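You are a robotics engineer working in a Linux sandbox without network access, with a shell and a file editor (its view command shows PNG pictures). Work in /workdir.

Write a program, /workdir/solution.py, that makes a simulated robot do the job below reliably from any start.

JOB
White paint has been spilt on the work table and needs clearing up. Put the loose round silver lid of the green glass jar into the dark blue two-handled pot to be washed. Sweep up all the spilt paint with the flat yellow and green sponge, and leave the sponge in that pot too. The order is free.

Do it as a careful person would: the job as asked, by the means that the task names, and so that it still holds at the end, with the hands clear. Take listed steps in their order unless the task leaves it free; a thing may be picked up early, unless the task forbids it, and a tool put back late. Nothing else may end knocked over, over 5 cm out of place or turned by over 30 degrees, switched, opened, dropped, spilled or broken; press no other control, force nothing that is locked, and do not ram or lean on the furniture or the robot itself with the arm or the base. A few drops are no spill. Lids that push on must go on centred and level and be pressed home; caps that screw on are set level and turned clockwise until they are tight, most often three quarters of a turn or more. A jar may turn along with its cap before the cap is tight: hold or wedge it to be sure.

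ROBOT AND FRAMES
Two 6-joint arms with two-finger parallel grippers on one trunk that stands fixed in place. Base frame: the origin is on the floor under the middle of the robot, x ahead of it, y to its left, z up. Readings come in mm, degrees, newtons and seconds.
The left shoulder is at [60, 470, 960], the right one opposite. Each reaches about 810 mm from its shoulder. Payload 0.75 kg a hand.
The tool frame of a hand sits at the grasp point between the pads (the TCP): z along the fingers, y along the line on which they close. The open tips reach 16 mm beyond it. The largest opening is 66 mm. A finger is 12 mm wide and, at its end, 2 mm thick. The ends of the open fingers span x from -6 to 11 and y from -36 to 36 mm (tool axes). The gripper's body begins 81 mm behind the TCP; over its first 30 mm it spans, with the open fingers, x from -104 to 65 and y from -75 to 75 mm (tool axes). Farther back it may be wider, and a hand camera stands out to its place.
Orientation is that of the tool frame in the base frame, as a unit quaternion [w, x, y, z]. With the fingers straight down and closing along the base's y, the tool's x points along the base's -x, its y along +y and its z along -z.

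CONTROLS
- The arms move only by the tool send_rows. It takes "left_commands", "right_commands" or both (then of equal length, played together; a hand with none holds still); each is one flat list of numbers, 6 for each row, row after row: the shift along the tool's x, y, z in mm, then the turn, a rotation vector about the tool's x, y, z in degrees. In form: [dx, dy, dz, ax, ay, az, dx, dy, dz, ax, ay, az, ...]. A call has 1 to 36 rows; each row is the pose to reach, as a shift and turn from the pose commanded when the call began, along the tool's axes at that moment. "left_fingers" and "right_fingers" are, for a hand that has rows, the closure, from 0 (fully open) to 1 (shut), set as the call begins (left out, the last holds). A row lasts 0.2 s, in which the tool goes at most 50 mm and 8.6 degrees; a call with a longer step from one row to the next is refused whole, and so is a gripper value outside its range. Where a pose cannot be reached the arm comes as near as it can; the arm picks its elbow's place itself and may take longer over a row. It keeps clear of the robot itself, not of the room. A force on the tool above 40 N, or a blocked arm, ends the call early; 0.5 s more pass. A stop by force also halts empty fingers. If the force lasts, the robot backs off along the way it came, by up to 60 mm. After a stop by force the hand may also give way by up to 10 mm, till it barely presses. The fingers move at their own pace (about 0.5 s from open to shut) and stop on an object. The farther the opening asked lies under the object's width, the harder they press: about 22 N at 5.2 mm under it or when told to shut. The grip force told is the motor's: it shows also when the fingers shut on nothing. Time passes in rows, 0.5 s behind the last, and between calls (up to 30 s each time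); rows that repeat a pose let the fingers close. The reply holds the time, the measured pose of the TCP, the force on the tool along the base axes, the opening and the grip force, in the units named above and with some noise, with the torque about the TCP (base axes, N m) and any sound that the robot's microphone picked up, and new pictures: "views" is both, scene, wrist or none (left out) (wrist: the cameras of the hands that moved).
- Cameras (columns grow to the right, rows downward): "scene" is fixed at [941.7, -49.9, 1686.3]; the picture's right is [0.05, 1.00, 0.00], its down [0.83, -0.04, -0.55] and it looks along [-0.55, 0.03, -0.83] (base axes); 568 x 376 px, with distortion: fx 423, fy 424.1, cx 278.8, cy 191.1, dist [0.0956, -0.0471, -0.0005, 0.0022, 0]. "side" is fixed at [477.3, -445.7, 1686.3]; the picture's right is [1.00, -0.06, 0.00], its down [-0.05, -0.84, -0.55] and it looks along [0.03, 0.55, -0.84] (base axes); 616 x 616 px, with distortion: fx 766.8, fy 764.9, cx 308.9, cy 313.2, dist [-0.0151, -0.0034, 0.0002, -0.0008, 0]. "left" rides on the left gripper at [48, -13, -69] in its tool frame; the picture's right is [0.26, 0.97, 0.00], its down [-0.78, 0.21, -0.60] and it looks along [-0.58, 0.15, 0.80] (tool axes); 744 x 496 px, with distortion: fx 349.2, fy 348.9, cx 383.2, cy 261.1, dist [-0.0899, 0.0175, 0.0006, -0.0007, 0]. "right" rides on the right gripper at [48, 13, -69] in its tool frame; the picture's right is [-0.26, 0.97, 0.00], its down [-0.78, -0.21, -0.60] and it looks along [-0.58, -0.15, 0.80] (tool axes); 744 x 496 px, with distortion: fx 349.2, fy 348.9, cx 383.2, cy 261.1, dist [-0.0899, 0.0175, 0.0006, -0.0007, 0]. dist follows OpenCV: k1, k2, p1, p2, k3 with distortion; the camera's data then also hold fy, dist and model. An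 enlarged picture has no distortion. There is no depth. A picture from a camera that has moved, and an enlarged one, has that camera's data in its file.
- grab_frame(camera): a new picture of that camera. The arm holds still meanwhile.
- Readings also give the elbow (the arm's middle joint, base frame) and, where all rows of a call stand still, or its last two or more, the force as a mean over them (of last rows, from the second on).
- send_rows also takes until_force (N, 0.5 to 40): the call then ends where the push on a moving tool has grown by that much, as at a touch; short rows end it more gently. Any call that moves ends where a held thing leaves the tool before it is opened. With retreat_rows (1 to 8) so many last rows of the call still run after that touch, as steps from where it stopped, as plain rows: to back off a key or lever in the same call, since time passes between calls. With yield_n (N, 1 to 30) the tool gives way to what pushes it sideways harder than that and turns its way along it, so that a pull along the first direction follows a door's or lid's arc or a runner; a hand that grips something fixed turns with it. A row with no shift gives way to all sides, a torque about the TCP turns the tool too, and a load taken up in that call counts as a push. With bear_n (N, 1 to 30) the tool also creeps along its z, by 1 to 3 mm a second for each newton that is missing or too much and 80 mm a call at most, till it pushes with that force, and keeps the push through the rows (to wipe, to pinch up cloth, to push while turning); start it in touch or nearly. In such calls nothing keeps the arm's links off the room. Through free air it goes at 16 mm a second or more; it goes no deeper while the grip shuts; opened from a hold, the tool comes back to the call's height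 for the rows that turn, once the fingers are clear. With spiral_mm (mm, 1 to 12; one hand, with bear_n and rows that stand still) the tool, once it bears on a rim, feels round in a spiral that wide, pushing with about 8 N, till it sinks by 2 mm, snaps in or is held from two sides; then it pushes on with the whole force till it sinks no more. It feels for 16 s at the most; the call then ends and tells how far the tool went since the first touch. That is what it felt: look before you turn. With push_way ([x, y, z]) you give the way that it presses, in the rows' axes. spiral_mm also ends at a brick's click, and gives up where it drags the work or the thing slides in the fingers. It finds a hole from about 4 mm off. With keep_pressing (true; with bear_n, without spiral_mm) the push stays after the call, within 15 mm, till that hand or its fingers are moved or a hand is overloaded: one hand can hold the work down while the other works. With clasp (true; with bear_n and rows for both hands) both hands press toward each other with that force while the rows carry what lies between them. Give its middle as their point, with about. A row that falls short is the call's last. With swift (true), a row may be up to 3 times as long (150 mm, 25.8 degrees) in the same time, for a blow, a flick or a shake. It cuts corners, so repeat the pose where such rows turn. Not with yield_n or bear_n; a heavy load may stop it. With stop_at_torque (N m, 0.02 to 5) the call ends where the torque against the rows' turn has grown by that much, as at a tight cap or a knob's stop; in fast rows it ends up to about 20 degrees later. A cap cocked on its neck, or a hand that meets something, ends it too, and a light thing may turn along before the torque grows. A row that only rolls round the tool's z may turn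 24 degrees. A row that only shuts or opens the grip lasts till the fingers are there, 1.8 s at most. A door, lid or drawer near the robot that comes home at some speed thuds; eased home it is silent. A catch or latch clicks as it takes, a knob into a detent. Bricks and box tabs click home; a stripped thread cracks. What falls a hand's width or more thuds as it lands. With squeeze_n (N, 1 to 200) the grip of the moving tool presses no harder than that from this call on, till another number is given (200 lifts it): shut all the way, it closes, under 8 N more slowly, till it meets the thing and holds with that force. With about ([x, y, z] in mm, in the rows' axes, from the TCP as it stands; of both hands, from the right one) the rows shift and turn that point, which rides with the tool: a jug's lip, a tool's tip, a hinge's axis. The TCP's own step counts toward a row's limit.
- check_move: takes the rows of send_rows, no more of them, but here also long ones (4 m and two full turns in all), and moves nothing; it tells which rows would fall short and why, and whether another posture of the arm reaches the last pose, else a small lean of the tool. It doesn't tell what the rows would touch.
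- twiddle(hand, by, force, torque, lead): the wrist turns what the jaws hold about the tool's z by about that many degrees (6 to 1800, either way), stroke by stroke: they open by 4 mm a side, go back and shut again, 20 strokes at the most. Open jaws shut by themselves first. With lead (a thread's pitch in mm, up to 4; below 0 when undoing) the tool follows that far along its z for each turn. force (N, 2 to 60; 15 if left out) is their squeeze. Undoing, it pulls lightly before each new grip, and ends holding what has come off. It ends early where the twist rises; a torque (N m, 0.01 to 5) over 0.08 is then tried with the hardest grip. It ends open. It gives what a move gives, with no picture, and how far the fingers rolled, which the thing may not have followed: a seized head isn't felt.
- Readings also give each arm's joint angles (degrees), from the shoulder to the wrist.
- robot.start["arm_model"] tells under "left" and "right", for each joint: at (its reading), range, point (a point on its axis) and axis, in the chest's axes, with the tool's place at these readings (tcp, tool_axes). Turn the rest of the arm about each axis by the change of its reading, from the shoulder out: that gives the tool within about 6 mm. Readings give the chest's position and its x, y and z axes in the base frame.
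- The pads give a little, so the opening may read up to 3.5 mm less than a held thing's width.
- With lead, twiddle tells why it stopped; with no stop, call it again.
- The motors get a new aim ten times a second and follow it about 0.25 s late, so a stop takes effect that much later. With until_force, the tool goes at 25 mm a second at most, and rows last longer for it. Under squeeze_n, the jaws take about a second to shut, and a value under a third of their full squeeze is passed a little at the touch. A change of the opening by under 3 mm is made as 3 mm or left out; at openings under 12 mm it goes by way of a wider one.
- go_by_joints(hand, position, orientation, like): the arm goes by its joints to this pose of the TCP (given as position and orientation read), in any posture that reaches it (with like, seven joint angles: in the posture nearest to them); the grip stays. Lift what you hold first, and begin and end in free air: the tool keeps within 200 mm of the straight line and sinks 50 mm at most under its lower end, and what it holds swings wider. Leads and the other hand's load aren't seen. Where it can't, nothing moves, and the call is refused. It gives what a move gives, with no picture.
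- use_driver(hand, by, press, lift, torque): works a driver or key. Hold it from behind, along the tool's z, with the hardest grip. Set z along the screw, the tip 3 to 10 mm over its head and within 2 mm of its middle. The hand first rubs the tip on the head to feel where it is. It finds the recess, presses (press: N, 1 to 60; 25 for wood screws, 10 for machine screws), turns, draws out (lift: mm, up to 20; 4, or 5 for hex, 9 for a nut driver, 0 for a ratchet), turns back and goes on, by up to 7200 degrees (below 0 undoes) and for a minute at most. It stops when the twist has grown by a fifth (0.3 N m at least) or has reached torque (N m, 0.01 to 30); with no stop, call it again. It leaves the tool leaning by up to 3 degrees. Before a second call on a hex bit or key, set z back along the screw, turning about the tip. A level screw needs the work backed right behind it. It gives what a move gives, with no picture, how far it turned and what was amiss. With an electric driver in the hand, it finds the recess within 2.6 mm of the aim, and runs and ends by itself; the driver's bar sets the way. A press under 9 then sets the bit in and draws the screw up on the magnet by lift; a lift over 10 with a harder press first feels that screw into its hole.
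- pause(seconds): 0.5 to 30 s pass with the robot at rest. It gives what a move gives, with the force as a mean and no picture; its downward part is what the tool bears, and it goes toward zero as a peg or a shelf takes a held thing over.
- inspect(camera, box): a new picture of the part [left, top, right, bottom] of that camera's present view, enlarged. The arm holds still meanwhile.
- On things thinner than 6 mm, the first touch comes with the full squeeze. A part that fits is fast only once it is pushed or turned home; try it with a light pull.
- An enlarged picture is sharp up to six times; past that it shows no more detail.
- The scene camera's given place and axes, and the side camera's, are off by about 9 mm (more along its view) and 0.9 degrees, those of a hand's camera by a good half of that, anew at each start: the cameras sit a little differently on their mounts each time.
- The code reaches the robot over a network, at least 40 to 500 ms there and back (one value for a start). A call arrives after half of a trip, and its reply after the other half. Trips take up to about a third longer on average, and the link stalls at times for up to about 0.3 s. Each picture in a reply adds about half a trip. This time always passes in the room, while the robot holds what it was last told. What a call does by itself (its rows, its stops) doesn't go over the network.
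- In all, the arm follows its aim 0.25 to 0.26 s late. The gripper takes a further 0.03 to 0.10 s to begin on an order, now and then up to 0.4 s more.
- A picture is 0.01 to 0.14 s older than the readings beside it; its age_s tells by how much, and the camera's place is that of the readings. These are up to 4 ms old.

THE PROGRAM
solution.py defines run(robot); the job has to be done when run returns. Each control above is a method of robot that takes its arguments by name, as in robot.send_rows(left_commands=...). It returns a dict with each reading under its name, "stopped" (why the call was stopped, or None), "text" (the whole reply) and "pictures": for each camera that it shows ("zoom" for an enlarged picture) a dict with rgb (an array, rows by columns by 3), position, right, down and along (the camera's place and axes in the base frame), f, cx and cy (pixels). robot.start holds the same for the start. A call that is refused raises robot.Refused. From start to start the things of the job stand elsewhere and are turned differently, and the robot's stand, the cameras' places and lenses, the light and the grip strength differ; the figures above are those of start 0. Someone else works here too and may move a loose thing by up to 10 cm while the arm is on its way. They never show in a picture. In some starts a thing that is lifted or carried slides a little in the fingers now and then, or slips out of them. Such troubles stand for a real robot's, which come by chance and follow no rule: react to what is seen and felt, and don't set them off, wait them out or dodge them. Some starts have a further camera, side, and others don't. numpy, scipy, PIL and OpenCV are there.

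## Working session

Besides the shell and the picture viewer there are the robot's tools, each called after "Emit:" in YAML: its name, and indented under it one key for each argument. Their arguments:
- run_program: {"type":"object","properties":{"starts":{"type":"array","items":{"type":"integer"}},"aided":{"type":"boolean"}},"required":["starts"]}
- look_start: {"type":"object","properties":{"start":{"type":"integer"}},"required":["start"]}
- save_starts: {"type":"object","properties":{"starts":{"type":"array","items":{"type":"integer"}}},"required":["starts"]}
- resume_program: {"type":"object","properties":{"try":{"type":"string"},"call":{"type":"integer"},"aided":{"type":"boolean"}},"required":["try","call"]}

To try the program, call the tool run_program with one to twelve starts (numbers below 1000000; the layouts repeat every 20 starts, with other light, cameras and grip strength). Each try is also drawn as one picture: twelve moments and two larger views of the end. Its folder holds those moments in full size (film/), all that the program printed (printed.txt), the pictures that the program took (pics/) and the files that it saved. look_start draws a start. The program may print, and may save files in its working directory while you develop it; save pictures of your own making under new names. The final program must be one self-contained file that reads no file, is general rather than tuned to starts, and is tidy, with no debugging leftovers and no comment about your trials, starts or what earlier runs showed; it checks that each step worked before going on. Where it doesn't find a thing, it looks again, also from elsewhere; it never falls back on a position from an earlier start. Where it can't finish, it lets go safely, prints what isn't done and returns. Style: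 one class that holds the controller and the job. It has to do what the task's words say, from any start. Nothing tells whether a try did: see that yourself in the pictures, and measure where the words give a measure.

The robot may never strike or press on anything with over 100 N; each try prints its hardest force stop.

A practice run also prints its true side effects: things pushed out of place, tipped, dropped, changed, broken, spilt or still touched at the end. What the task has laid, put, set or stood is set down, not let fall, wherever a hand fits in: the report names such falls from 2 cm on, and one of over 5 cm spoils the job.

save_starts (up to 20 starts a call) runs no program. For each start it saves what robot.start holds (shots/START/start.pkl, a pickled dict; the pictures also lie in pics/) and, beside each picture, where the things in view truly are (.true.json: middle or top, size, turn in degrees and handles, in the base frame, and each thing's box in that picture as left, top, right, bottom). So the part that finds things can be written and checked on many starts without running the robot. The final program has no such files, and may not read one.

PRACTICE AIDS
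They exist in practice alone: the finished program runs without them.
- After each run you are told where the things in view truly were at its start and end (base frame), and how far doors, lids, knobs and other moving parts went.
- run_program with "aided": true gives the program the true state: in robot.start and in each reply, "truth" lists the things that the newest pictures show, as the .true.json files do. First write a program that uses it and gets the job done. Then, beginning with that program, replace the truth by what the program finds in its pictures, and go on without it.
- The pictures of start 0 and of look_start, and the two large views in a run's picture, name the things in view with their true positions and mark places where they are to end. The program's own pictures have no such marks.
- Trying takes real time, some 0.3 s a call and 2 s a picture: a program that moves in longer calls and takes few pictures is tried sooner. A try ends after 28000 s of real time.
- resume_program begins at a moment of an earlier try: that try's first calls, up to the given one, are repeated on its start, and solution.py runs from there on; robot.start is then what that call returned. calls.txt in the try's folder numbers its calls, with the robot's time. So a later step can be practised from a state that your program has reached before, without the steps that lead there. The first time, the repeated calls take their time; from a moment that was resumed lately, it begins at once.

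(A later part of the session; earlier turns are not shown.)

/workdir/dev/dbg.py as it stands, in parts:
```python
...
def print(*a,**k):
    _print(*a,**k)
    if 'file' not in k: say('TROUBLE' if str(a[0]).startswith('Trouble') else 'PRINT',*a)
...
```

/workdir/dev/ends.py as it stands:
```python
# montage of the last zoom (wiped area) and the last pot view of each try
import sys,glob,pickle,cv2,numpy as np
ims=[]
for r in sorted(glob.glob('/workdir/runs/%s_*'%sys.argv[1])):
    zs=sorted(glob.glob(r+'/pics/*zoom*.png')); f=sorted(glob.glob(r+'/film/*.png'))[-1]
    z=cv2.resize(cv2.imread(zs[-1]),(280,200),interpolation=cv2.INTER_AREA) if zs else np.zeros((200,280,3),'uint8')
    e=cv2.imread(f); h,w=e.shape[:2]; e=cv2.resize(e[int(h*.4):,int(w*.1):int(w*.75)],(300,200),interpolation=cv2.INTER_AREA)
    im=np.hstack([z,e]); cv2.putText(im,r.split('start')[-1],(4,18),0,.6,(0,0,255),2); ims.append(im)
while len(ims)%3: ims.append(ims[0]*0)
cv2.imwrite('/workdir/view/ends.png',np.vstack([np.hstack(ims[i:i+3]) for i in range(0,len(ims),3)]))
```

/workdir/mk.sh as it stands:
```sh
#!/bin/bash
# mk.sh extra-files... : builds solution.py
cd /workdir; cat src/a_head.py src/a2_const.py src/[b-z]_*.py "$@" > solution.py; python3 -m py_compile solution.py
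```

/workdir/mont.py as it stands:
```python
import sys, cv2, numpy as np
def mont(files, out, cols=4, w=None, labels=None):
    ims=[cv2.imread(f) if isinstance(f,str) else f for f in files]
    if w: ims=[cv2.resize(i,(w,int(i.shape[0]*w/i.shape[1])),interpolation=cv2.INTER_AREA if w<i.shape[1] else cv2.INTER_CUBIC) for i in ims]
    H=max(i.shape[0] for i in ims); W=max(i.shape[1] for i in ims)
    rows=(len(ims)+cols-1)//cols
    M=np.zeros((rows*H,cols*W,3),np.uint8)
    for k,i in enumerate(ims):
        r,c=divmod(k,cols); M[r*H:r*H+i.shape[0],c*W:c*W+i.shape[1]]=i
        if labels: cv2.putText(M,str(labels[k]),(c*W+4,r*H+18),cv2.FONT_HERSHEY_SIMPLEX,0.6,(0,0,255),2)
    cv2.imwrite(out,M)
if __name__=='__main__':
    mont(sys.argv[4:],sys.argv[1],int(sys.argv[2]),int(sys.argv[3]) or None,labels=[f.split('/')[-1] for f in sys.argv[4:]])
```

View /workdir/view/ends.png

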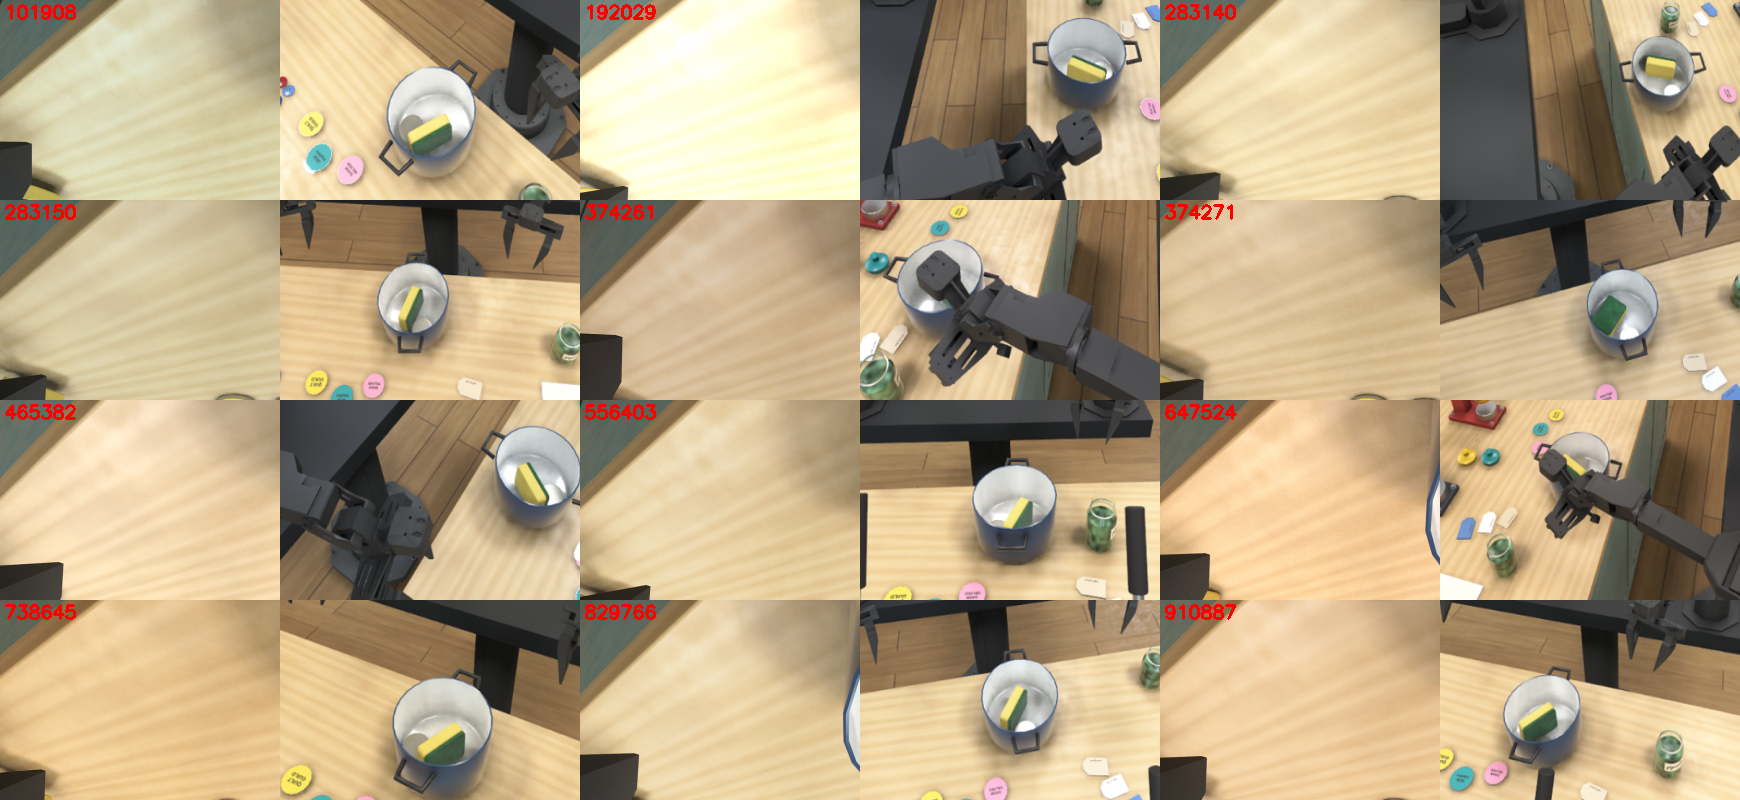

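View /workdir/runs/040_start374261/film.png

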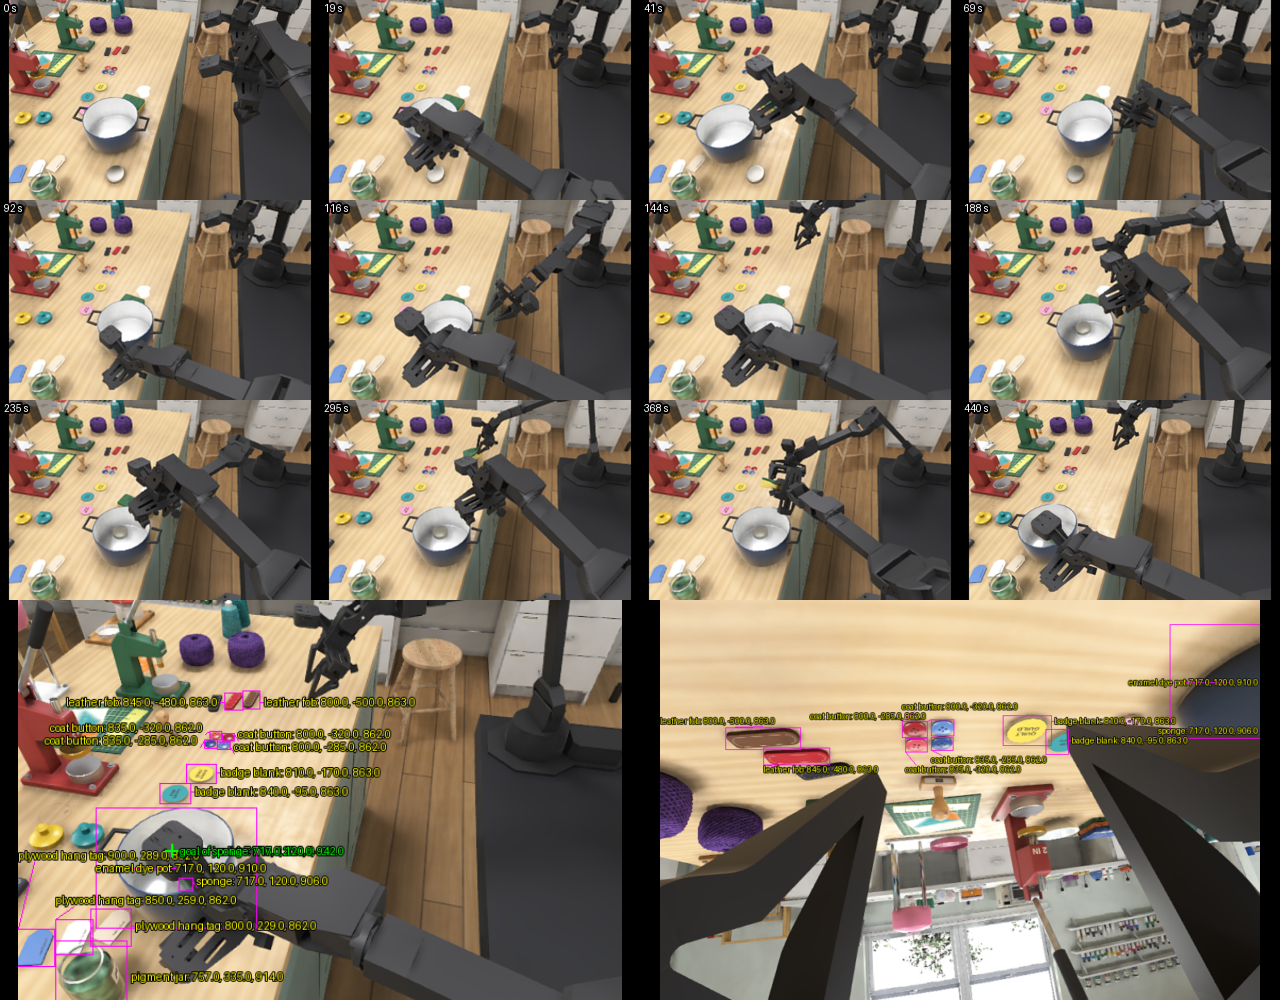

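```bash
cd /workdir && cat runs/040_start374261/calls.txt | awk '{printf "%s:%s ", $1,$2; if($4!="send_rows") printf "(%s) ", $4}'; echo; cat runs/040_start374261/printed.txt; ls runs/040_start374261/pics/*.png | xargs -n1 basename | tr '\n' ' '; cat dev/res1.py; grep -l "stopped" runs/03[0-9]*/dbg.txt | wc -l; grep -h "stopped" runs/03[0-9]*/dbg.txt | grep -v "left the tool" | cut -c1-200 | head -20
```

```text
1:0.2 (grab_frame) 2:4.8 3:5.7 4:10.3 5:11.3 6:14.7 7:15.7 8:18.5 9:23.1 10:24.0 11:26.6 12:28.9 13:30.4 14:31.9 15:36.1 16:37.0 17:40.5 18:41.4 19:44.9 20:45.8 21:49.0 22:49.9 23:52.4 24:56.9 25:57.8 26:60.8 27:62.7 28:68.6 29:70.4 30:72.9 31:74.6 32:78.8 33:79.8 34:84.0 35:85.0 36:88.0 37:89.0 38:92.3 39:93.2 40:96.4 41:98.2 42:100.1 43:103.7 44:108.3 45:109.2 46:111.9 47:116.1 48:117.0 49:120.4 50:122.1 51:124.7 52:127.2 53:130.0 54:132.6 55:137.0 56:137.9 57:143.5 58:147.1 59:148.0 60:156.9 61:158.8 62:160.9 63:164.5 64:166.0 65:169.9 66:170.9 67:174.2 68:175.1 69:177.9 70:178.9 71:183.2 72:184.1 73:187.8 74:191.8 75:192.7 76:195.7 77:197.4 78:199.7 79:201.4 80:203.9 81:205.7 82:209.9 83:210.8 84:215.5 85:216.4 86:219.0 87:219.9 88:222.1 89:223.0 90:225.5 91:226.5 92:228.8 93:229.8 94:232.0 95:233.4 96:235.0 97:236.6 98:238.3 99:239.8 100:242.2 101:249.6 102:253.5 103:256.0 104:263.4 105:267.3 106:270.1 107:277.4 108:281.4 109:285.5 110:289.4 111:290.3 112:290.6 (inspect) 113:294.6 114:295.5 115:300.9 116:308.2 117:312.2 118:314.9 119:322.3 120:326.2 121:330.4 122:333.8 123:334.7 124:335.1 (inspect) 125:338.7 126:339.6 127:343.6 128:348.8 129:356.1 130:357.1 131:360.0 132:361.0 133:363.5 134:366.1 135:367.9 136:370.8 137:375.5 138:382.5 139:383.4 140:390.8 141:393.0 142:395.5 143:399.1 144:400.8 145:404.2 146:405.1 147:407.7 148:411.6 149:412.6 150:415.6 151:417.3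 152:422.9 153:424.6 154:427.1 155:428.8 156:433.3 157:434.2 158:437.6 159:439.6 
Trouble: the pot is not where it was.
The job is done.
000_left.png 000_right.png 000_scene.png 000_side.png 001_scene.png 003_left.png 006_left.png 009_left.png 013_left.png 022_left.png 024_left.png 027_left.png 030_left.png 034_left.png 045_left.png 048_left.png 051_left.png 054_left.png 062_right.png 067_right.png 077_right.png 081_left.png 090_left.png 092_right.png 095_right.png 097_right.png 101_left.png 110_left.png 113_right.png 115_right.png 118_right.png 120_right.png 122_right.png 144_left.png 145_zoom.png 148_left.png 159_left.png 160_zoom.png 162_left.png 167_left.png 169_left.png 177_left.png 185_left.png 189_left.png 197_left.png 
def run(robot):
    import os
    S=_pk.load(open('/workdir/shots/0/start.pkl','rb'))
    c=PaintCleaner(SimpleNamespace(start=S)); c.robot=robot; robot.start.setdefault('pictures',{}); robot.start['pictures'].setdefault('scene',None); c.reading=robot.start
    try:
        c.set_fingers('left',OPEN); c.back_off('left')
        for y in (300,200,250): c.look_at('left',np.array((600.,y,TABLE)),300.)
        c.find_pot(); print('pot',c.pot[:2,3])
        if c.sponge_in_pot():
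            c.pot_home=shift(738,115,POT_RIM); print(c.attempt(c.put_pot_back),c.pot[:2,3])
        else:
            c.pick_lid(); c.handled.add('lid'); print(c.attempt(c.put_lid_in_pot),c.pot[:2,3])
    finally: _pk.dump(_LOG,open('log.pkl','wb'))
47
```

```bash
cd /workdir && python3 mont.py view/a.png 4 460 $(ls runs/040_start374261/pics/*.png | tail -12)
```

```text
(no output)
```

View /workdir/view/a.png

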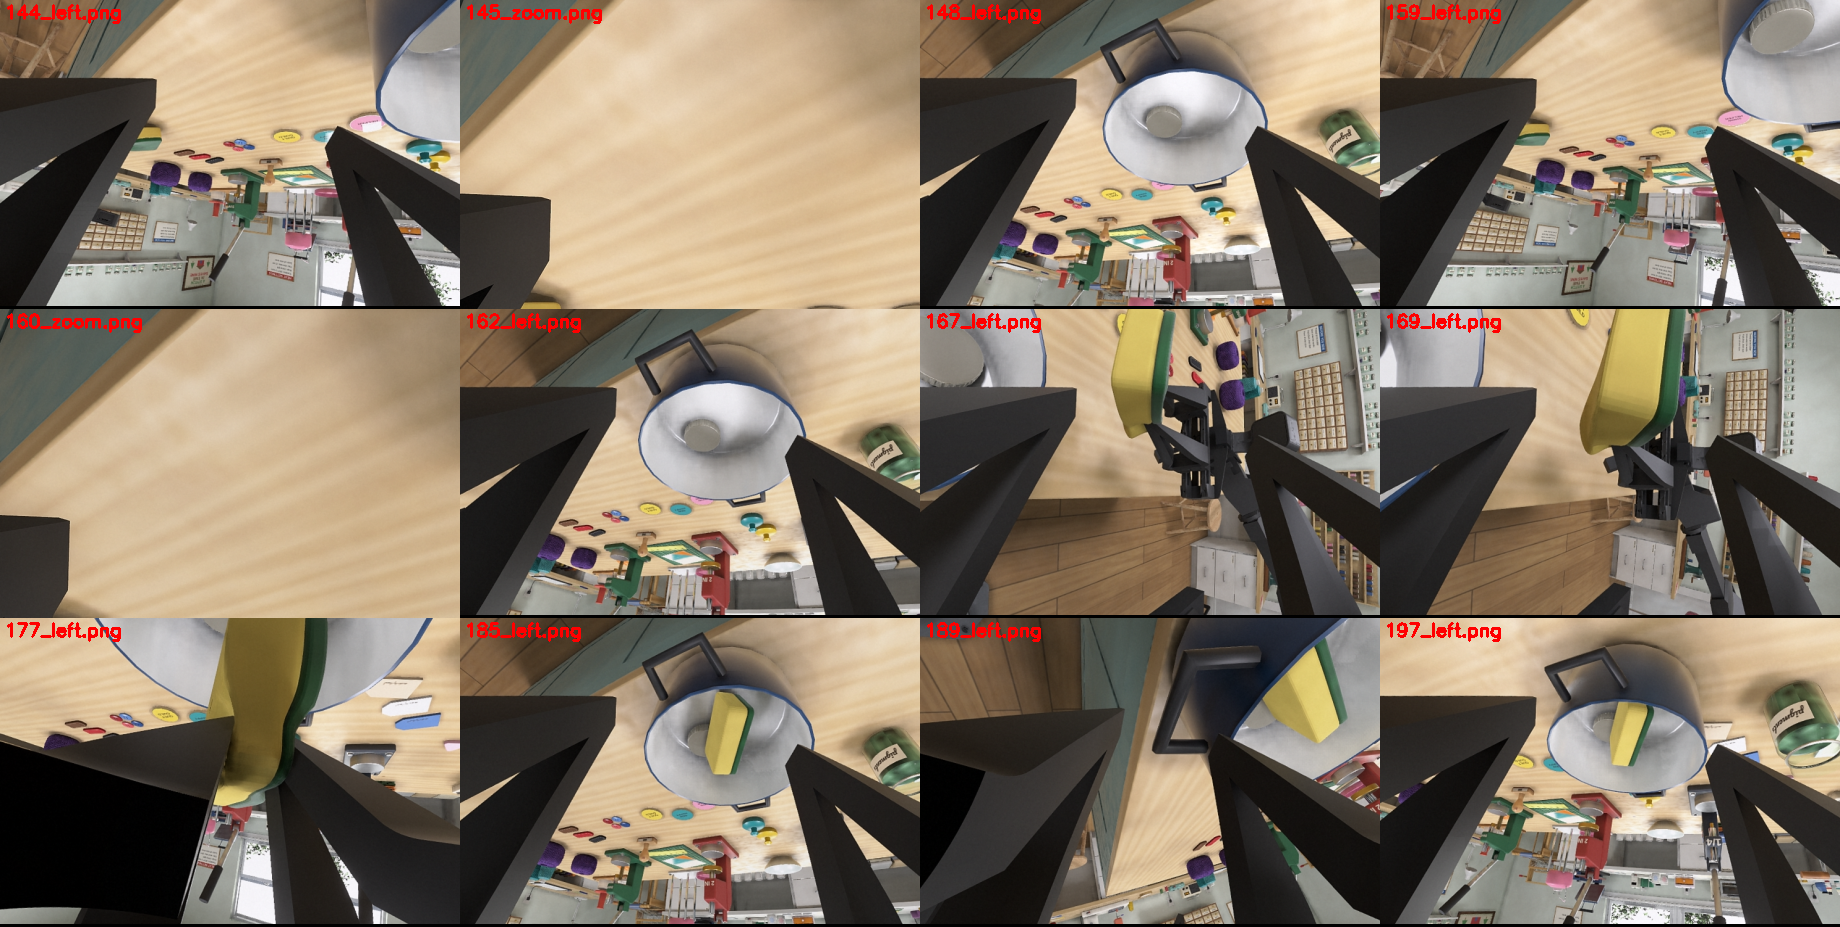

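```bash
cd /workdir && cat > solution.py <<'EOF'
def run(robot):
    print(robot.start['stopped'])
    print('\n'.join(l[:160] for l in robot.start['text'].split('\n') if l.startswith(('right','time','stop'))))
EOF
```

```text
(no output)
```

Emit:
resume_program:
  try: "040_start374261"
  call: 97

```text
start 374261: the program ran to its end; ended at 237 s after 0 calls; force stops 1, the hardest at 40 N; side effects: dye pot was pushed out of place; sponge is still touched; picture: runs/041_start374261/film.png
truly, at the start (base frame, mm): jar lid middle [590.0, 230.0, 867.0], turned 90.0 degrees; enamel dye pot middle [655.0, 70.0, 910.0], turned -180.0 degrees; sponge middle [632.0, -85.0, 876.0]
truly, at the end (base frame, mm): jar lid middle [631.0, 66.0, 871.0], turned 87.0 degrees; enamel dye pot middle [601.0, 109.0, 910.0], turned 179.0 degrees; sponge middle [637.0, -80.0, 891.0]; badge blank middle [810.0, -20.0, 863.0], turned -90.0 degrees; badge blank middle [810.0, -170.0, 863.0], turned -90.0 degrees; badge blank middle [840.0, -95.0, 863.0], turned -90.0 degrees; coat button middle [800.0, -285.0, 862.0], turned 142.0 degrees; coat button middle [835.0, -285.0, 862.0], turned -48.0 degrees; coat button middle [800.0, -320.0, 862.0], turned 56.0 degrees; coat button middle [835.0, -320.0, 862.0], turned 165.0 degrees; plywood hang tag middle [800.0, 229.0, 862.0], turned -101.0 degrees; pattern weight middle [950.0, 60.0, 880.0], turned -144.0 degrees; pigment jar middle [757.0, 335.0, 914.0], turned -41.0 degrees; rubber stamp middle [950.0, -290.0, 899.0], turned -100.0 degrees; plywood hang tag middle [850.0, 259.0, 862.0], turned -79.0 degrees; pattern weight middle [1025.0, 80.0, 880.0], turned 2.0 degrees
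stopped in row 5 (right hand): the force on the tool passed its limit at 40 N (the readings are from after the stop); the commanded pose is now the measured one
time: 236.6
right_position: [605.3, -76.3, 905.0]
right_orientation: [0.424, 0.149, 0.893, -0.033]
right_wrist_force: [2.1, 4.0, 2.6]
right_torque: [-0.3, 0.05, -0.25]
right_grip_width: 35.8
right_finger_force: 5.3
right_joint angles: [47.4, 58.5, 0.0, 37.9, -48.6, 64.0, 80.8]
right_elbow: [254.2, -259.0, 1066.1]
right joints allow a turn about the tool's z of: [90.0, -250.0]
stops so far: 1, the hardest at 40 N
stopped in row 5 (right hand): the force on the tool passed its limit at 40 N (the readings are from after the stop); the commanded pose is now the measured one
```

Emit:
resume_program:
  try: "040_start374261"
  call: 98

```text
start 374261: the program ran to its end; ended at 238 s after 0 calls; force stops 2, the hardest at 40 N; side effects: dye pot was pushed out of place; sponge is still touched; picture: runs/042_start374261/film.png
truly, at the start (base frame, mm): jar lid middle [590.0, 230.0, 867.0], turned 90.0 degrees; enamel dye pot middle [655.0, 70.0, 910.0], turned -180.0 degrees; sponge middle [632.0, -85.0, 876.0]
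truly, at the end (base frame, mm): jar lid middle [631.0, 66.0, 871.0], turned 87.0 degrees; enamel dye pot middle [601.0, 109.0, 910.0], turned 179.0 degrees; sponge middle [638.0, -77.0, 903.0]; badge blank middle [810.0, -20.0, 863.0], turned -90.0 degrees; badge blank middle [810.0, -170.0, 863.0], turned -90.0 degrees; badge blank middle [840.0, -95.0, 863.0], turned -90.0 degrees; coat button middle [800.0, -285.0, 862.0], turned 142.0 degrees; coat button middle [835.0, -285.0, 862.0], turned -48.0 degrees; coat button middle [800.0, -320.0, 862.0], turned 56.0 degrees; coat button middle [835.0, -320.0, 862.0], turned 165.0 degrees; plywood hang tag middle [800.0, 229.0, 862.0], turned -101.0 degrees; pattern weight middle [950.0, 60.0, 880.0], turned -144.0 degrees; pigment jar middle [757.0, 335.0, 914.0], turned -41.0 degrees; rubber stamp middle [950.0, -290.0, 899.0], turned -100.0 degrees; plywood hang tag middle [850.0, 259.0, 862.0], turned -79.0 degrees; badge press ram middle [1048.0, -100.0, 972.0], slid to -0.0 (shut 0.0, open 42.0)
truly, parts that move: badge press ram slides from 0 (shut) to 42 (open) mm: -0 at the start, -0 to -0 on the way, -0 at the end
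stopped in row 4 (right hand): the force on the tool passed its limit at 40 N (the readings are from after the stop); the commanded pose is now the measured one
time: 238.3
right_position: [606.2, -73.5, 916.3]
right_orientation: [0.433, 0.149, 0.889, -0.023]
right_wrist_force: [-4.0, -4.8, -0.7]
right_mean force: [21.48, 24.39, -3.74]
right_torque: [-0.01, -0.1, 0.06]
right_grip_width: 35.8
right_finger_force: 6.0
right_joint angles: [47.5, 57.5, 0.0, 38.2, -49.2, 63.3, 81.3]
right_elbow: [251.8, -260.1, 1071.1]
right joints allow a turn about the tool's z of: [90.0, -250.0]
stops so far: 2, the hardest at 40 N
stopped in row 4 (right hand): the force on the tool passed its limit at 40 N (the readings are from after the stop); the commanded pose is now the measured one
```

```bash
cd /workdir && ./mk.sh && cmp solution.py runs/040_start283140/solution.py && echo same
```

```text
same
```

Emit:
run_program:
  starts: [465392,556413,647534,738655,829776,910897,101918,192039,624810,715921,806032,897146]
  aided: false

```text
start 465392: the program ran to its end; ended at 386 s after 126 calls; force stops 0; side effects: none; picture: runs/043_start465392/film.png
truly, at the start (base frame, mm): jar lid middle [590.0, 230.0, 867.0], turned 90.0 degrees; enamel dye pot middle [644.0, 73.0, 910.0], turned -4.0 degrees; sponge middle [595.0, -82.0, 876.0]
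truly, at the end (base frame, mm): jar lid middle [661.0, 27.0, 871.0], turned 96.0 degrees; enamel dye pot middle [638.0, 71.0, 910.0], turned -6.0 degrees; sponge middle [669.0, 98.0, 880.0]; pigment jar middle [621.0, 413.0, 914.0], turned -113.0 degrees; coat button middle [800.0, -285.0, 862.0], turned 142.0 degrees; coat button middle [800.0, -320.0, 862.0], turned 56.0 degrees; plywood hang tag middle [800.0, 229.0, 862.0], turned -101.0 degrees; coat button middle [835.0, -285.0, 862.0], turned -48.0 degrees; coat button middle [835.0, -320.0, 862.0], turned 165.0 degrees; badge blank middle [810.0, -170.0, 863.0], turned -90.0 degrees; plywood hang tag middle [850.0, 259.0, 862.0], turned -79.0 degrees; leather fob middle [800.0, -500.0, 863.0], turned 90.0 degrees; embossing folder middle [840.0, 470.0, 862.0], turned 90.0 degrees; plywood hang tag middle [900.0, 289.0, 862.0], turned -75.0 degrees; leather fob middle [845.0, -480.0, 863.0], turned 87.0 degrees; badge blank middle [840.0, -95.0, 863.0], turned -90.0 degrees
truly, parts that move: snap press ram slides from 0 (shut) to 42 (open) mm: -0 at the start, -0 to -0 on the way, -0 at the end
The job is done.

start 556413: the program ran to its end; ended at 464 s after 171 calls; force stops 0; side effects: none; picture: runs/043_start556413/film.png
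truly, at the start (base frame, mm): jar lid middle [590.0, 230.0, 867.0], turned 90.0 degrees; enamel dye pot middle [655.0, 70.0, 910.0], turned -180.0 degrees; sponge middle [661.0, -83.0, 876.0]
truly, at the end (base frame, mm): jar lid middle [710.0, 72.0, 871.0], turned 80.0 degrees; enamel dye pot middle [655.0, 76.0, 910.0], turned 179.0 degrees; sponge middle [654.0, 57.0, 897.0]; pigment jar middle [660.0, 379.0, 914.0], turned -101.0 degrees; coat button middle [800.0, -285.0, 862.0], turned 142.0 degrees; coat button middle [800.0, -320.0, 862.0], turned 56.0 degrees; plywood hang tag middle [800.0, 229.0, 862.0], turned -101.0 degrees; coat button middle [835.0, -285.0, 862.0], turned -48.0 degrees; coat button middle [835.0, -320.0, 862.0], turned 165.0 degrees; badge blank middle [810.0, -170.0, 863.0], turned -90.0 degrees; plywood hang tag middle [850.0, 259.0, 862.0], turned -79.0 degrees; leather fob middle [800.0, -500.0, 863.0], turned 90.0 degrees; embossing folder middle [840.0, 470.0, 862.0], turned 90.0 degrees; plywood hang tag middle [900.0, 289.0, 862.0], turned -75.0 degrees; leather fob middle [845.0, -480.0, 863.0], turned 87.0 degrees; badge blank middle [840.0, -95.0, 863.0], turned -90.0 degrees
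truly, parts that move: hole punch ram slides from 0 (shut) to 42 (open) mm: -0 at the start, -0 to -0 on the way, -0 at the end; hole punch lever turns from 0 (shut) to 43 (open) degrees: -0 at the start, -0 to -0 on the way, -0 at the end; badge press ram slides from 0 (shut) to 42 (open) mm: -0 at the start, -0 to -0 on the way, -0 at the end
Trouble: the fingers do not get down round the sponge.
The job is done.

start 647534: the program ran to its end; ended at 372 s after 126 calls; force stops 0; side effects: none; picture: runs/043_start647534/film.png
truly, at the start (base frame, mm): jar lid middle [590.0, 230.0, 867.0], turned 90.0 degrees; enamel dye pot middle [655.0, 70.0, 910.0], turned -180.0 degrees; sponge middle [573.0, -84.0, 876.0]
truly, at the end (base frame, mm): jar lid middle [703.0, 72.0, 871.0], turned 78.0 degrees; enamel dye pot middle [651.0, 72.0, 910.0], turned 180.0 degrees; sponge middle [649.0, 51.0, 896.0]; pigment jar middle [668.0, 469.0, 914.0], turned -108.0 degrees; coat button middle [800.0, -285.0, 862.0], turned 142.0 degrees; coat button middle [800.0, -320.0, 862.0], turned 56.0 degrees; plywood hang tag middle [800.0, 229.0, 862.0], turned -101.0 degrees; coat button middle [835.0, -285.0, 862.0], turned -48.0 degrees; coat button middle [835.0, -320.0, 862.0], turned 165.0 degrees; badge blank middle [810.0, -170.0, 863.0], turned -90.0 degrees; plywood hang tag middle [850.0, 259.0, 862.0], turned -79.0 degrees; leather fob middle [800.0, -500.0, 863.0], turned 90.0 degrees; embossing folder middle [840.0, 470.0, 862.0], turned 90.0 degrees; leather fob middle [845.0, -480.0, 863.0], turned 87.0 degrees; plywood hang tag middle [900.0, 289.0, 862.0], turned -75.0 degrees; badge blank middle [840.0, -95.0, 863.0], turned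 -90.0 degrees
truly, parts that move: hole punch ram slides from 0 (shut) to 42 (open) mm: -0 at the start, -0 to -0 on the way, -0 at the end; hole punch lever turns from 0 (shut) to 43 (open) degrees: -0 at the start, -0 to -0 on the way, -0 at the end
The job is done.

start 738655: the program ran to its end; ended at 394 s after 126 calls; force stops 0; side effects: none; picture: runs/043_start738655/film.png
truly, at the start (base frame, mm): jar lid middle [590.0, 230.0, 867.0], turned 90.0 degrees; enamel dye pot middle [655.0, 70.0, 910.0], turned -180.0 degrees; sponge middle [613.0, -88.0, 876.0]
truly, at the end (base frame, mm): jar lid middle [685.0, 34.0, 871.0], turned 78.0 degrees; enamel dye pot middle [649.0, 69.0, 910.0], turned 177.0 degrees; sponge middle [644.0, 75.0, 905.0]; pigment jar middle [653.0, 407.0, 914.0], turned -91.0 degrees; coat button middle [800.0, -285.0, 862.0], turned 142.0 degrees; coat button middle [800.0, -320.0, 862.0], turned 56.0 degrees; plywood hang tag middle [800.0, 229.0, 862.0], turned -101.0 degrees; coat button middle [835.0, -285.0, 862.0], turned -48.0 degrees; coat button middle [835.0, -320.0, 862.0], turned 165.0 degrees; badge blank middle [810.0, -170.0, 863.0], turned -90.0 degrees; plywood hang tag middle [850.0, 259.0, 862.0], turned -79.0 degrees; leather fob middle [800.0, -500.0, 863.0], turned 90.0 degrees; embossing folder middle [840.0, 470.0, 862.0], turned 90.0 degrees; leather fob middle [845.0, -480.0, 863.0], turned 87.0 degrees; plywood hang tag middle [900.0, 289.0, 862.0], turned -75.0 degrees; badge blank middle [840.0, -95.0, 863.0], turned -90.0 degrees
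The job is done.

start 829776: the program ran to its end; ended at 389 s after 126 calls; force stops 0; side effects: none; picture: runs/043_start829776/film.png
truly, at the start (base frame, mm): jar lid middle [590.0, 230.0, 867.0], turned 90.0 degrees; enamel dye pot middle [655.0, 70.0, 910.0], turned -180.0 degrees; sponge middle [594.0, -79.0, 876.0]
truly, at the end (base frame, mm): jar lid middle [671.0, 32.0, 871.0], turned 70.0 degrees; enamel dye pot middle [652.0, 78.0, 910.0], turned 179.0 degrees; sponge middle [667.0, 86.0, 896.0]; pigment jar middle [630.0, 310.0, 914.0], turned 4.0 degrees; coat button middle [800.0, -285.0, 862.0], turned 142.0 degrees; coat button middle [800.0, -320.0, 862.0], turned 56.0 degrees; plywood hang tag middle [800.0, 229.0, 862.0], turned -101.0 degrees; coat button middle [835.0, -285.0, 862.0], turned -48.0 degrees; coat button middle [835.0, -320.0, 862.0], turned 165.0 degrees; badge blank middle [810.0, -170.0, 863.0], turned -90.0 degrees; plywood hang tag middle [850.0, 259.0, 862.0], turned -79.0 degrees; leather fob middle [800.0, -500.0, 863.0], turned 90.0 degrees; embossing folder middle [840.0, 470.0, 862.0], turned 90.0 degrees; plywood hang tag middle [900.0, 289.0, 862.0], turned -75.0 degrees; leather fob middle [845.0, -480.0, 863.0], turned 87.0 degrees; badge blank middle [840.0, -95.0, 863.0], turned -90.0 degrees
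The job is done.

start 910897: the program ran to its end; ended at 335 s after 126 calls; force stops 0; side effects: none; picture: runs/043_start910897/film.png
truly, at the start (base frame, mm): jar lid middle [590.0, 230.0, 867.0], turned 90.0 degrees; enamel dye pot middle [655.0, 70.0, 910.0], turned -180.0 degrees; sponge middle [600.0, -90.0, 876.0]
truly, at the end (base frame, mm): jar lid middle [710.0, 63.0, 871.0], turned 113.0 degrees; enamel dye pot middle [654.0, 67.0, 910.0], turned 178.0 degrees; sponge middle [653.0, 49.0, 896.0]; pigment jar middle [616.0, 357.0, 914.0], turned -148.0 degrees; coat button middle [800.0, -285.0, 862.0], turned 142.0 degrees; coat button middle [800.0, -320.0, 862.0], turned 56.0 degrees; plywood hang tag middle [800.0, 229.0, 862.0], turned -101.0 degrees; coat button middle [835.0, -285.0, 862.0], turned -48.0 degrees; coat button middle [835.0, -320.0, 862.0], turned 165.0 degrees; badge blank middle [810.0, -170.0, 863.0], turned -90.0 degrees; plywood hang tag middle [850.0, 259.0, 862.0], turned -79.0 degrees; leather fob middle [800.0, -500.0, 863.0], turned 90.0 degrees; leather fob middle [845.0, -480.0, 863.0], turned 87.0 degrees; plywood hang tag middle [900.0, 289.0, 862.0], turned -75.0 degrees; badge blank middle [840.0, -95.0, 863.0], turned -90.0 degrees; leather fob middle [890.0, -460.0, 863.0], turned 101.0 degrees
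truly, parts that move: hole punch lever turns from 0 (shut) to 43 (open) degrees: -0 at the start, -0 to -0 on the way, -0 at the end
The job is done.

start 101918: the program ran to its end; ended at 431 s after 145 calls; force stops 0; side effects: none; picture: runs/043_start101918/film.png
truly, at the start (base frame, mm): jar lid middle [590.0, 230.0, 867.0], turned 90.0 degrees; enamel dye pot middle [655.0, 70.0, 910.0], turned -180.0 degrees; sponge middle [600.0, -90.0, 876.0]
truly, at the end (base frame, mm): jar lid middle [687.0, 36.0, 871.0], turned 88.0 degrees; enamel dye pot middle [649.0, 69.0, 910.0], turned 179.0 degrees; sponge middle [648.0, 74.0, 905.0]; pigment jar middle [609.0, 412.0, 914.0], turned 19.0 degrees; coat button middle [800.0, -285.0, 862.0], turned 142.0 degrees; coat button middle [800.0, -320.0, 862.0], turned 56.0 degrees; plywood hang tag middle [800.0, 229.0, 862.0], turned -101.0 degrees; coat button middle [835.0, -285.0, 862.0], turned -48.0 degrees; coat button middle [835.0, -320.0, 862.0], turned 165.0 degrees; badge blank middle [810.0, -170.0, 863.0], turned -90.0 degrees; plywood hang tag middle [850.0, 259.0, 862.0], turned -79.0 degrees; leather fob middle [800.0, -500.0, 863.0], turned 90.0 degrees; embossing folder middle [840.0, 470.0, 862.0], turned 90.0 degrees; plywood hang tag middle [900.0, 289.0, 862.0], turned -75.0 degrees; leather fob middle [845.0, -480.0, 863.0], turned 87.0 degrees; badge blank middle [840.0, -95.0, 863.0], turned -90.0 degrees
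The job is done.

start 192039: the program ran to its end; ended at 427 s after 149 calls; force stops 0; side effects: none; picture: runs/043_start192039/film.png
truly, at the start (base frame, mm): jar lid middle [590.0, 230.0, 867.0], turned 90.0 degrees; enamel dye pot middle [668.0, 73.0, 910.0], turned -7.0 degrees; sponge middle [600.0, -90.0, 876.0]
truly, at the end (base frame, mm): jar lid middle [698.0, 30.0, 871.0], turned 94.0 degrees; enamel dye pot middle [664.0, 70.0, 910.0], turned -9.0 degrees; sponge middle [661.0, 72.0, 905.0]; pigment jar middle [591.0, 416.0, 914.0], turned -44.0 degrees; coat button middle [800.0, -320.0, 862.0], turned 56.0 degrees; coat button middle [800.0, -285.0, 862.0], turned 142.0 degrees; plywood hang tag middle [800.0, 229.0, 862.0], turned -101.0 degrees; coat button middle [835.0, -320.0, 862.0], turned 165.0 degrees; coat button middle [835.0, -285.0, 862.0], turned -48.0 degrees; badge blank middle [810.0, -170.0, 863.0], turned -90.0 degrees; plywood hang tag middle [850.0, 259.0, 862.0], turned -79.0 degrees; leather fob middle [800.0, -500.0, 863.0], turned 90.0 degrees; embossing folder middle [840.0, 470.0, 862.0], turned 90.0 degrees; plywood hang tag middle [900.0, 289.0, 862.0], turned -75.0 degrees; leather fob middle [845.0, -480.0, 863.0], turned 87.0 degrees; badge blank middle [840.0, -95.0, 863.0], turned -90.0 degrees
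The job is done.

start 624810: the program ran to its end; ended at 359 s after 131 calls; force stops 0; side effects: none; picture: runs/043_start624810/film.png
truly, at the start (base frame, mm): jar lid middle [590.0, 180.0, 867.0], turned 90.0 degrees; enamel dye pot middle [634.0, 4.0, 910.0], turned 0.0 degrees; sponge middle [641.0, -144.0, 876.0]
truly, at the end (base frame, mm): jar lid middle [653.0, -29.0, 871.0], turned 96.0 degrees; enamel dye pot middle [634.0, 16.0, 910.0], turned 1.0 degrees; sponge middle [648.0, 28.0, 897.0]; pigment jar middle [698.0, 431.0, 914.0], turned 109.0 degrees; coat button middle [800.0, -335.0, 862.0], turned 142.0 degrees; coat button middle [800.0, -370.0, 862.0], turned 56.0 degrees; badge blank middle [810.0, -220.0, 863.0], turned -90.0 degrees; plywood hang tag middle [800.0, 179.0, 862.0], turned -101.0 degrees; coat button middle [835.0, -335.0, 862.0], turned -48.0 degrees; coat button middle [835.0, -370.0, 862.0], turned 165.0 degrees; plywood hang tag middle [850.0, 209.0, 862.0], turned -79.0 degrees; embossing folder middle [840.0, 420.0, 862.0], turned 90.0 degrees; badge blank middle [840.0, -145.0, 863.0], turned -90.0 degrees; badge blank middle [810.0, -70.0, 863.0], turned -90.0 degrees; plywood hang tag middle [900.0, 239.0, 862.0], turned -75.0 degrees; leather fob middle [800.0, -550.0, 863.0], turned 90.0 degrees
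truly, parts that move: badge press ram slides from 0 (shut) to 42 (open) mm: -0 at the start, -0 to -0 on the way, -0 at the end
The job is done.

start 715921: the program ran to its end; ended at 437 s after 140 calls; force stops 0; side effects: none; picture: runs/043_start715921/film.png
truly, at the start (base frame, mm): jar lid middle [590.0, 230.0, 867.0], turned 90.0 degrees; enamel dye pot middle [655.0, 70.0, 910.0], turned -180.0 degrees; sponge middle [632.0, -85.0, 876.0]
truly, at the end (base frame, mm): jar lid middle [771.0, 116.0, 871.0], turned 73.0 degrees; enamel dye pot middle [723.0, 112.0, 910.0], turned -179.0 degrees; sponge middle [724.0, 91.0, 896.0]; pigment jar middle [757.0, 335.0, 914.0], turned -41.0 degrees; coat button middle [800.0, -285.0, 862.0], turned 142.0 degrees; coat button middle [800.0, -320.0, 862.0], turned 56.0 degrees; plywood hang tag middle [800.0, 229.0, 862.0], turned -101.0 degrees; coat button middle [835.0, -285.0, 862.0], turned -48.0 degrees; coat button middle [835.0, -320.0, 862.0], turned 165.0 degrees; badge blank middle [810.0, -170.0, 863.0], turned -90.0 degrees; plywood hang tag middle [850.0, 259.0, 862.0], turned -79.0 degrees; leather fob middle [800.0, -500.0, 863.0], turned 90.0 degrees; embossing folder middle [840.0, 470.0, 862.0], turned 90.0 degrees; leather fob middle [845.0, -480.0, 863.0], turned 87.0 degrees; plywood hang tag middle [900.0, 289.0, 862.0], turned -75.0 degrees; badge blank middle [840.0, -95.0, 863.0], turned -90.0 degrees
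truly, parts that move: hole punch ram slides from 0 (shut) to 42 (open) mm: -0 at the start, -0 to -0 on the way, -0 at the end; hole punch lever turns from 0 (shut) to 43 (open) degrees: -0 at the start, -0 to -0 on the way, -0 at the end; badge press ram slides from 0 (shut) to 42 (open) mm: -0 at the start, -0 to -0 on the way, -0 at the end; snap press ram slides from 0 (shut) to 42 (open) mm: -0 at the start, -0 to -0 on the way, -0 at the end
Trouble: the pot is not where it was.
The job is done.

start 806032: the program ran to its end; ended at 391 s after 142 calls; force stops 0; side effects: none; picture: runs/043_start806032/film.png
truly, at the start (base frame, mm): jar lid middle [590.0, 230.0, 867.0], turned 90.0 degrees; enamel dye pot middle [644.0, 73.0, 910.0], turned -4.0 degrees; sponge middle [595.0, -82.0, 876.0]
truly, at the end (base frame, mm): jar lid middle [649.0, 24.0, 871.0], turned 93.0 degrees; enamel dye pot middle [639.0, 73.0, 910.0], turned -5.0 degrees; sponge middle [656.0, 76.0, 896.0]; pigment jar middle [621.0, 413.0, 914.0], turned -113.0 degrees; coat button middle [800.0, -285.0, 862.0], turned 142.0 degrees; coat button middle [800.0, -320.0, 862.0], turned 56.0 degrees; plywood hang tag middle [800.0, 229.0, 862.0], turned -101.0 degrees; coat button middle [835.0, -285.0, 862.0], turned -48.0 degrees; coat button middle [835.0, -320.0, 862.0], turned 165.0 degrees; badge blank middle [810.0, -170.0, 863.0], turned -90.0 degrees; plywood hang tag middle [850.0, 259.0, 862.0], turned -79.0 degrees; leather fob middle [800.0, -500.0, 863.0], turned 90.0 degrees; embossing folder middle [840.0, 470.0, 862.0], turned 90.0 degrees; leather fob middle [845.0, -480.0, 863.0], turned 87.0 degrees; plywood hang tag middle [900.0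, 289.0, 862.0], turned -75.0 degrees; badge blank middle [840.0, -95.0, 863.0], turned -90.0 degrees
The job is done.

start 897146: the program ran to its end; ended at 338 s after 127 calls; force stops 0; side effects: none; picture: runs/043_start897146/film.png
truly, at the start (base frame, mm): jar lid middle [590.0, 230.0, 867.0], turned 90.0 degrees; enamel dye pot middle [655.0, 70.0, 910.0], turned -180.0 degrees; sponge middle [638.0, -85.0, 876.0]
truly, at the end (base frame, mm): jar lid middle [706.0, 76.0, 871.0], turned 82.0 degrees; enamel dye pot middle [654.0, 70.0, 910.0], turned 180.0 degrees; sponge middle [653.0, 43.0, 897.0]; pigment jar middle [604.0, 450.0, 914.0], turned -80.0 degrees; coat button middle [800.0, -285.0, 862.0], turned 142.0 degrees; coat button middle [800.0, -320.0, 862.0], turned 56.0 degrees; plywood hang tag middle [800.0, 229.0, 862.0], turned -101.0 degrees; coat button middle [835.0, -285.0, 862.0], turned -48.0 degrees; coat button middle [835.0, -320.0, 862.0], turned 165.0 degrees; badge blank middle [810.0, -170.0, 863.0], turned -90.0 degrees; plywood hang tag middle [850.0, 259.0, 862.0], turned -79.0 degrees; leather fob middle [800.0, -500.0, 863.0], turned 90.0 degrees; embossing folder middle [840.0, 470.0, 862.0], turned 90.0 degrees; plywood hang tag middle [900.0, 289.0, 862.0], turned -75.0 degrees; leather fob middle [845.0, -480.0, 863.0], turned 87.0 degrees; badge blank middle [840.0, -95.0, 863.0], turned -90.0 degrees
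truly, parts that move: hole punch ram slides from 0 (shut) to 42 (open) mm: -0 at the start, -0 to -0 on the way, -0 at the end; hole punch lever turns from 0 (shut) to 43 (open) degrees: -0 at the start, -0 to -0 on the way, -0 at the end; badge press ram slides from 0 (shut) to 42 (open) mm: -0 at the start, -0 to -0 on the way, -0 at the end
The job is done.
```

```bash
cd /workdir && python3 dev/ends.py 043; for s in 101918 192039 806032 556413; do echo $s $(ls runs/043_start$s/pics/*zoom.png | xargs -n1 basename); done; python3 mont.py view/a.png 4 460 runs/043_start101918/pics/*zoom.png runs/043_start192039/pics/*zoom.png runs/043_start806032/pics/*zoom.png
```

```text
101918 107_zoom.png 118_zoom.png 133_zoom.png 144_zoom.png
192039 102_zoom.png 116_zoom.png 131_zoom.png 146_zoom.png
806032 106_zoom.png 121_zoom.png 136_zoom.png
556413 142_zoom.png 157_zoom.png 171_zoom.png
```

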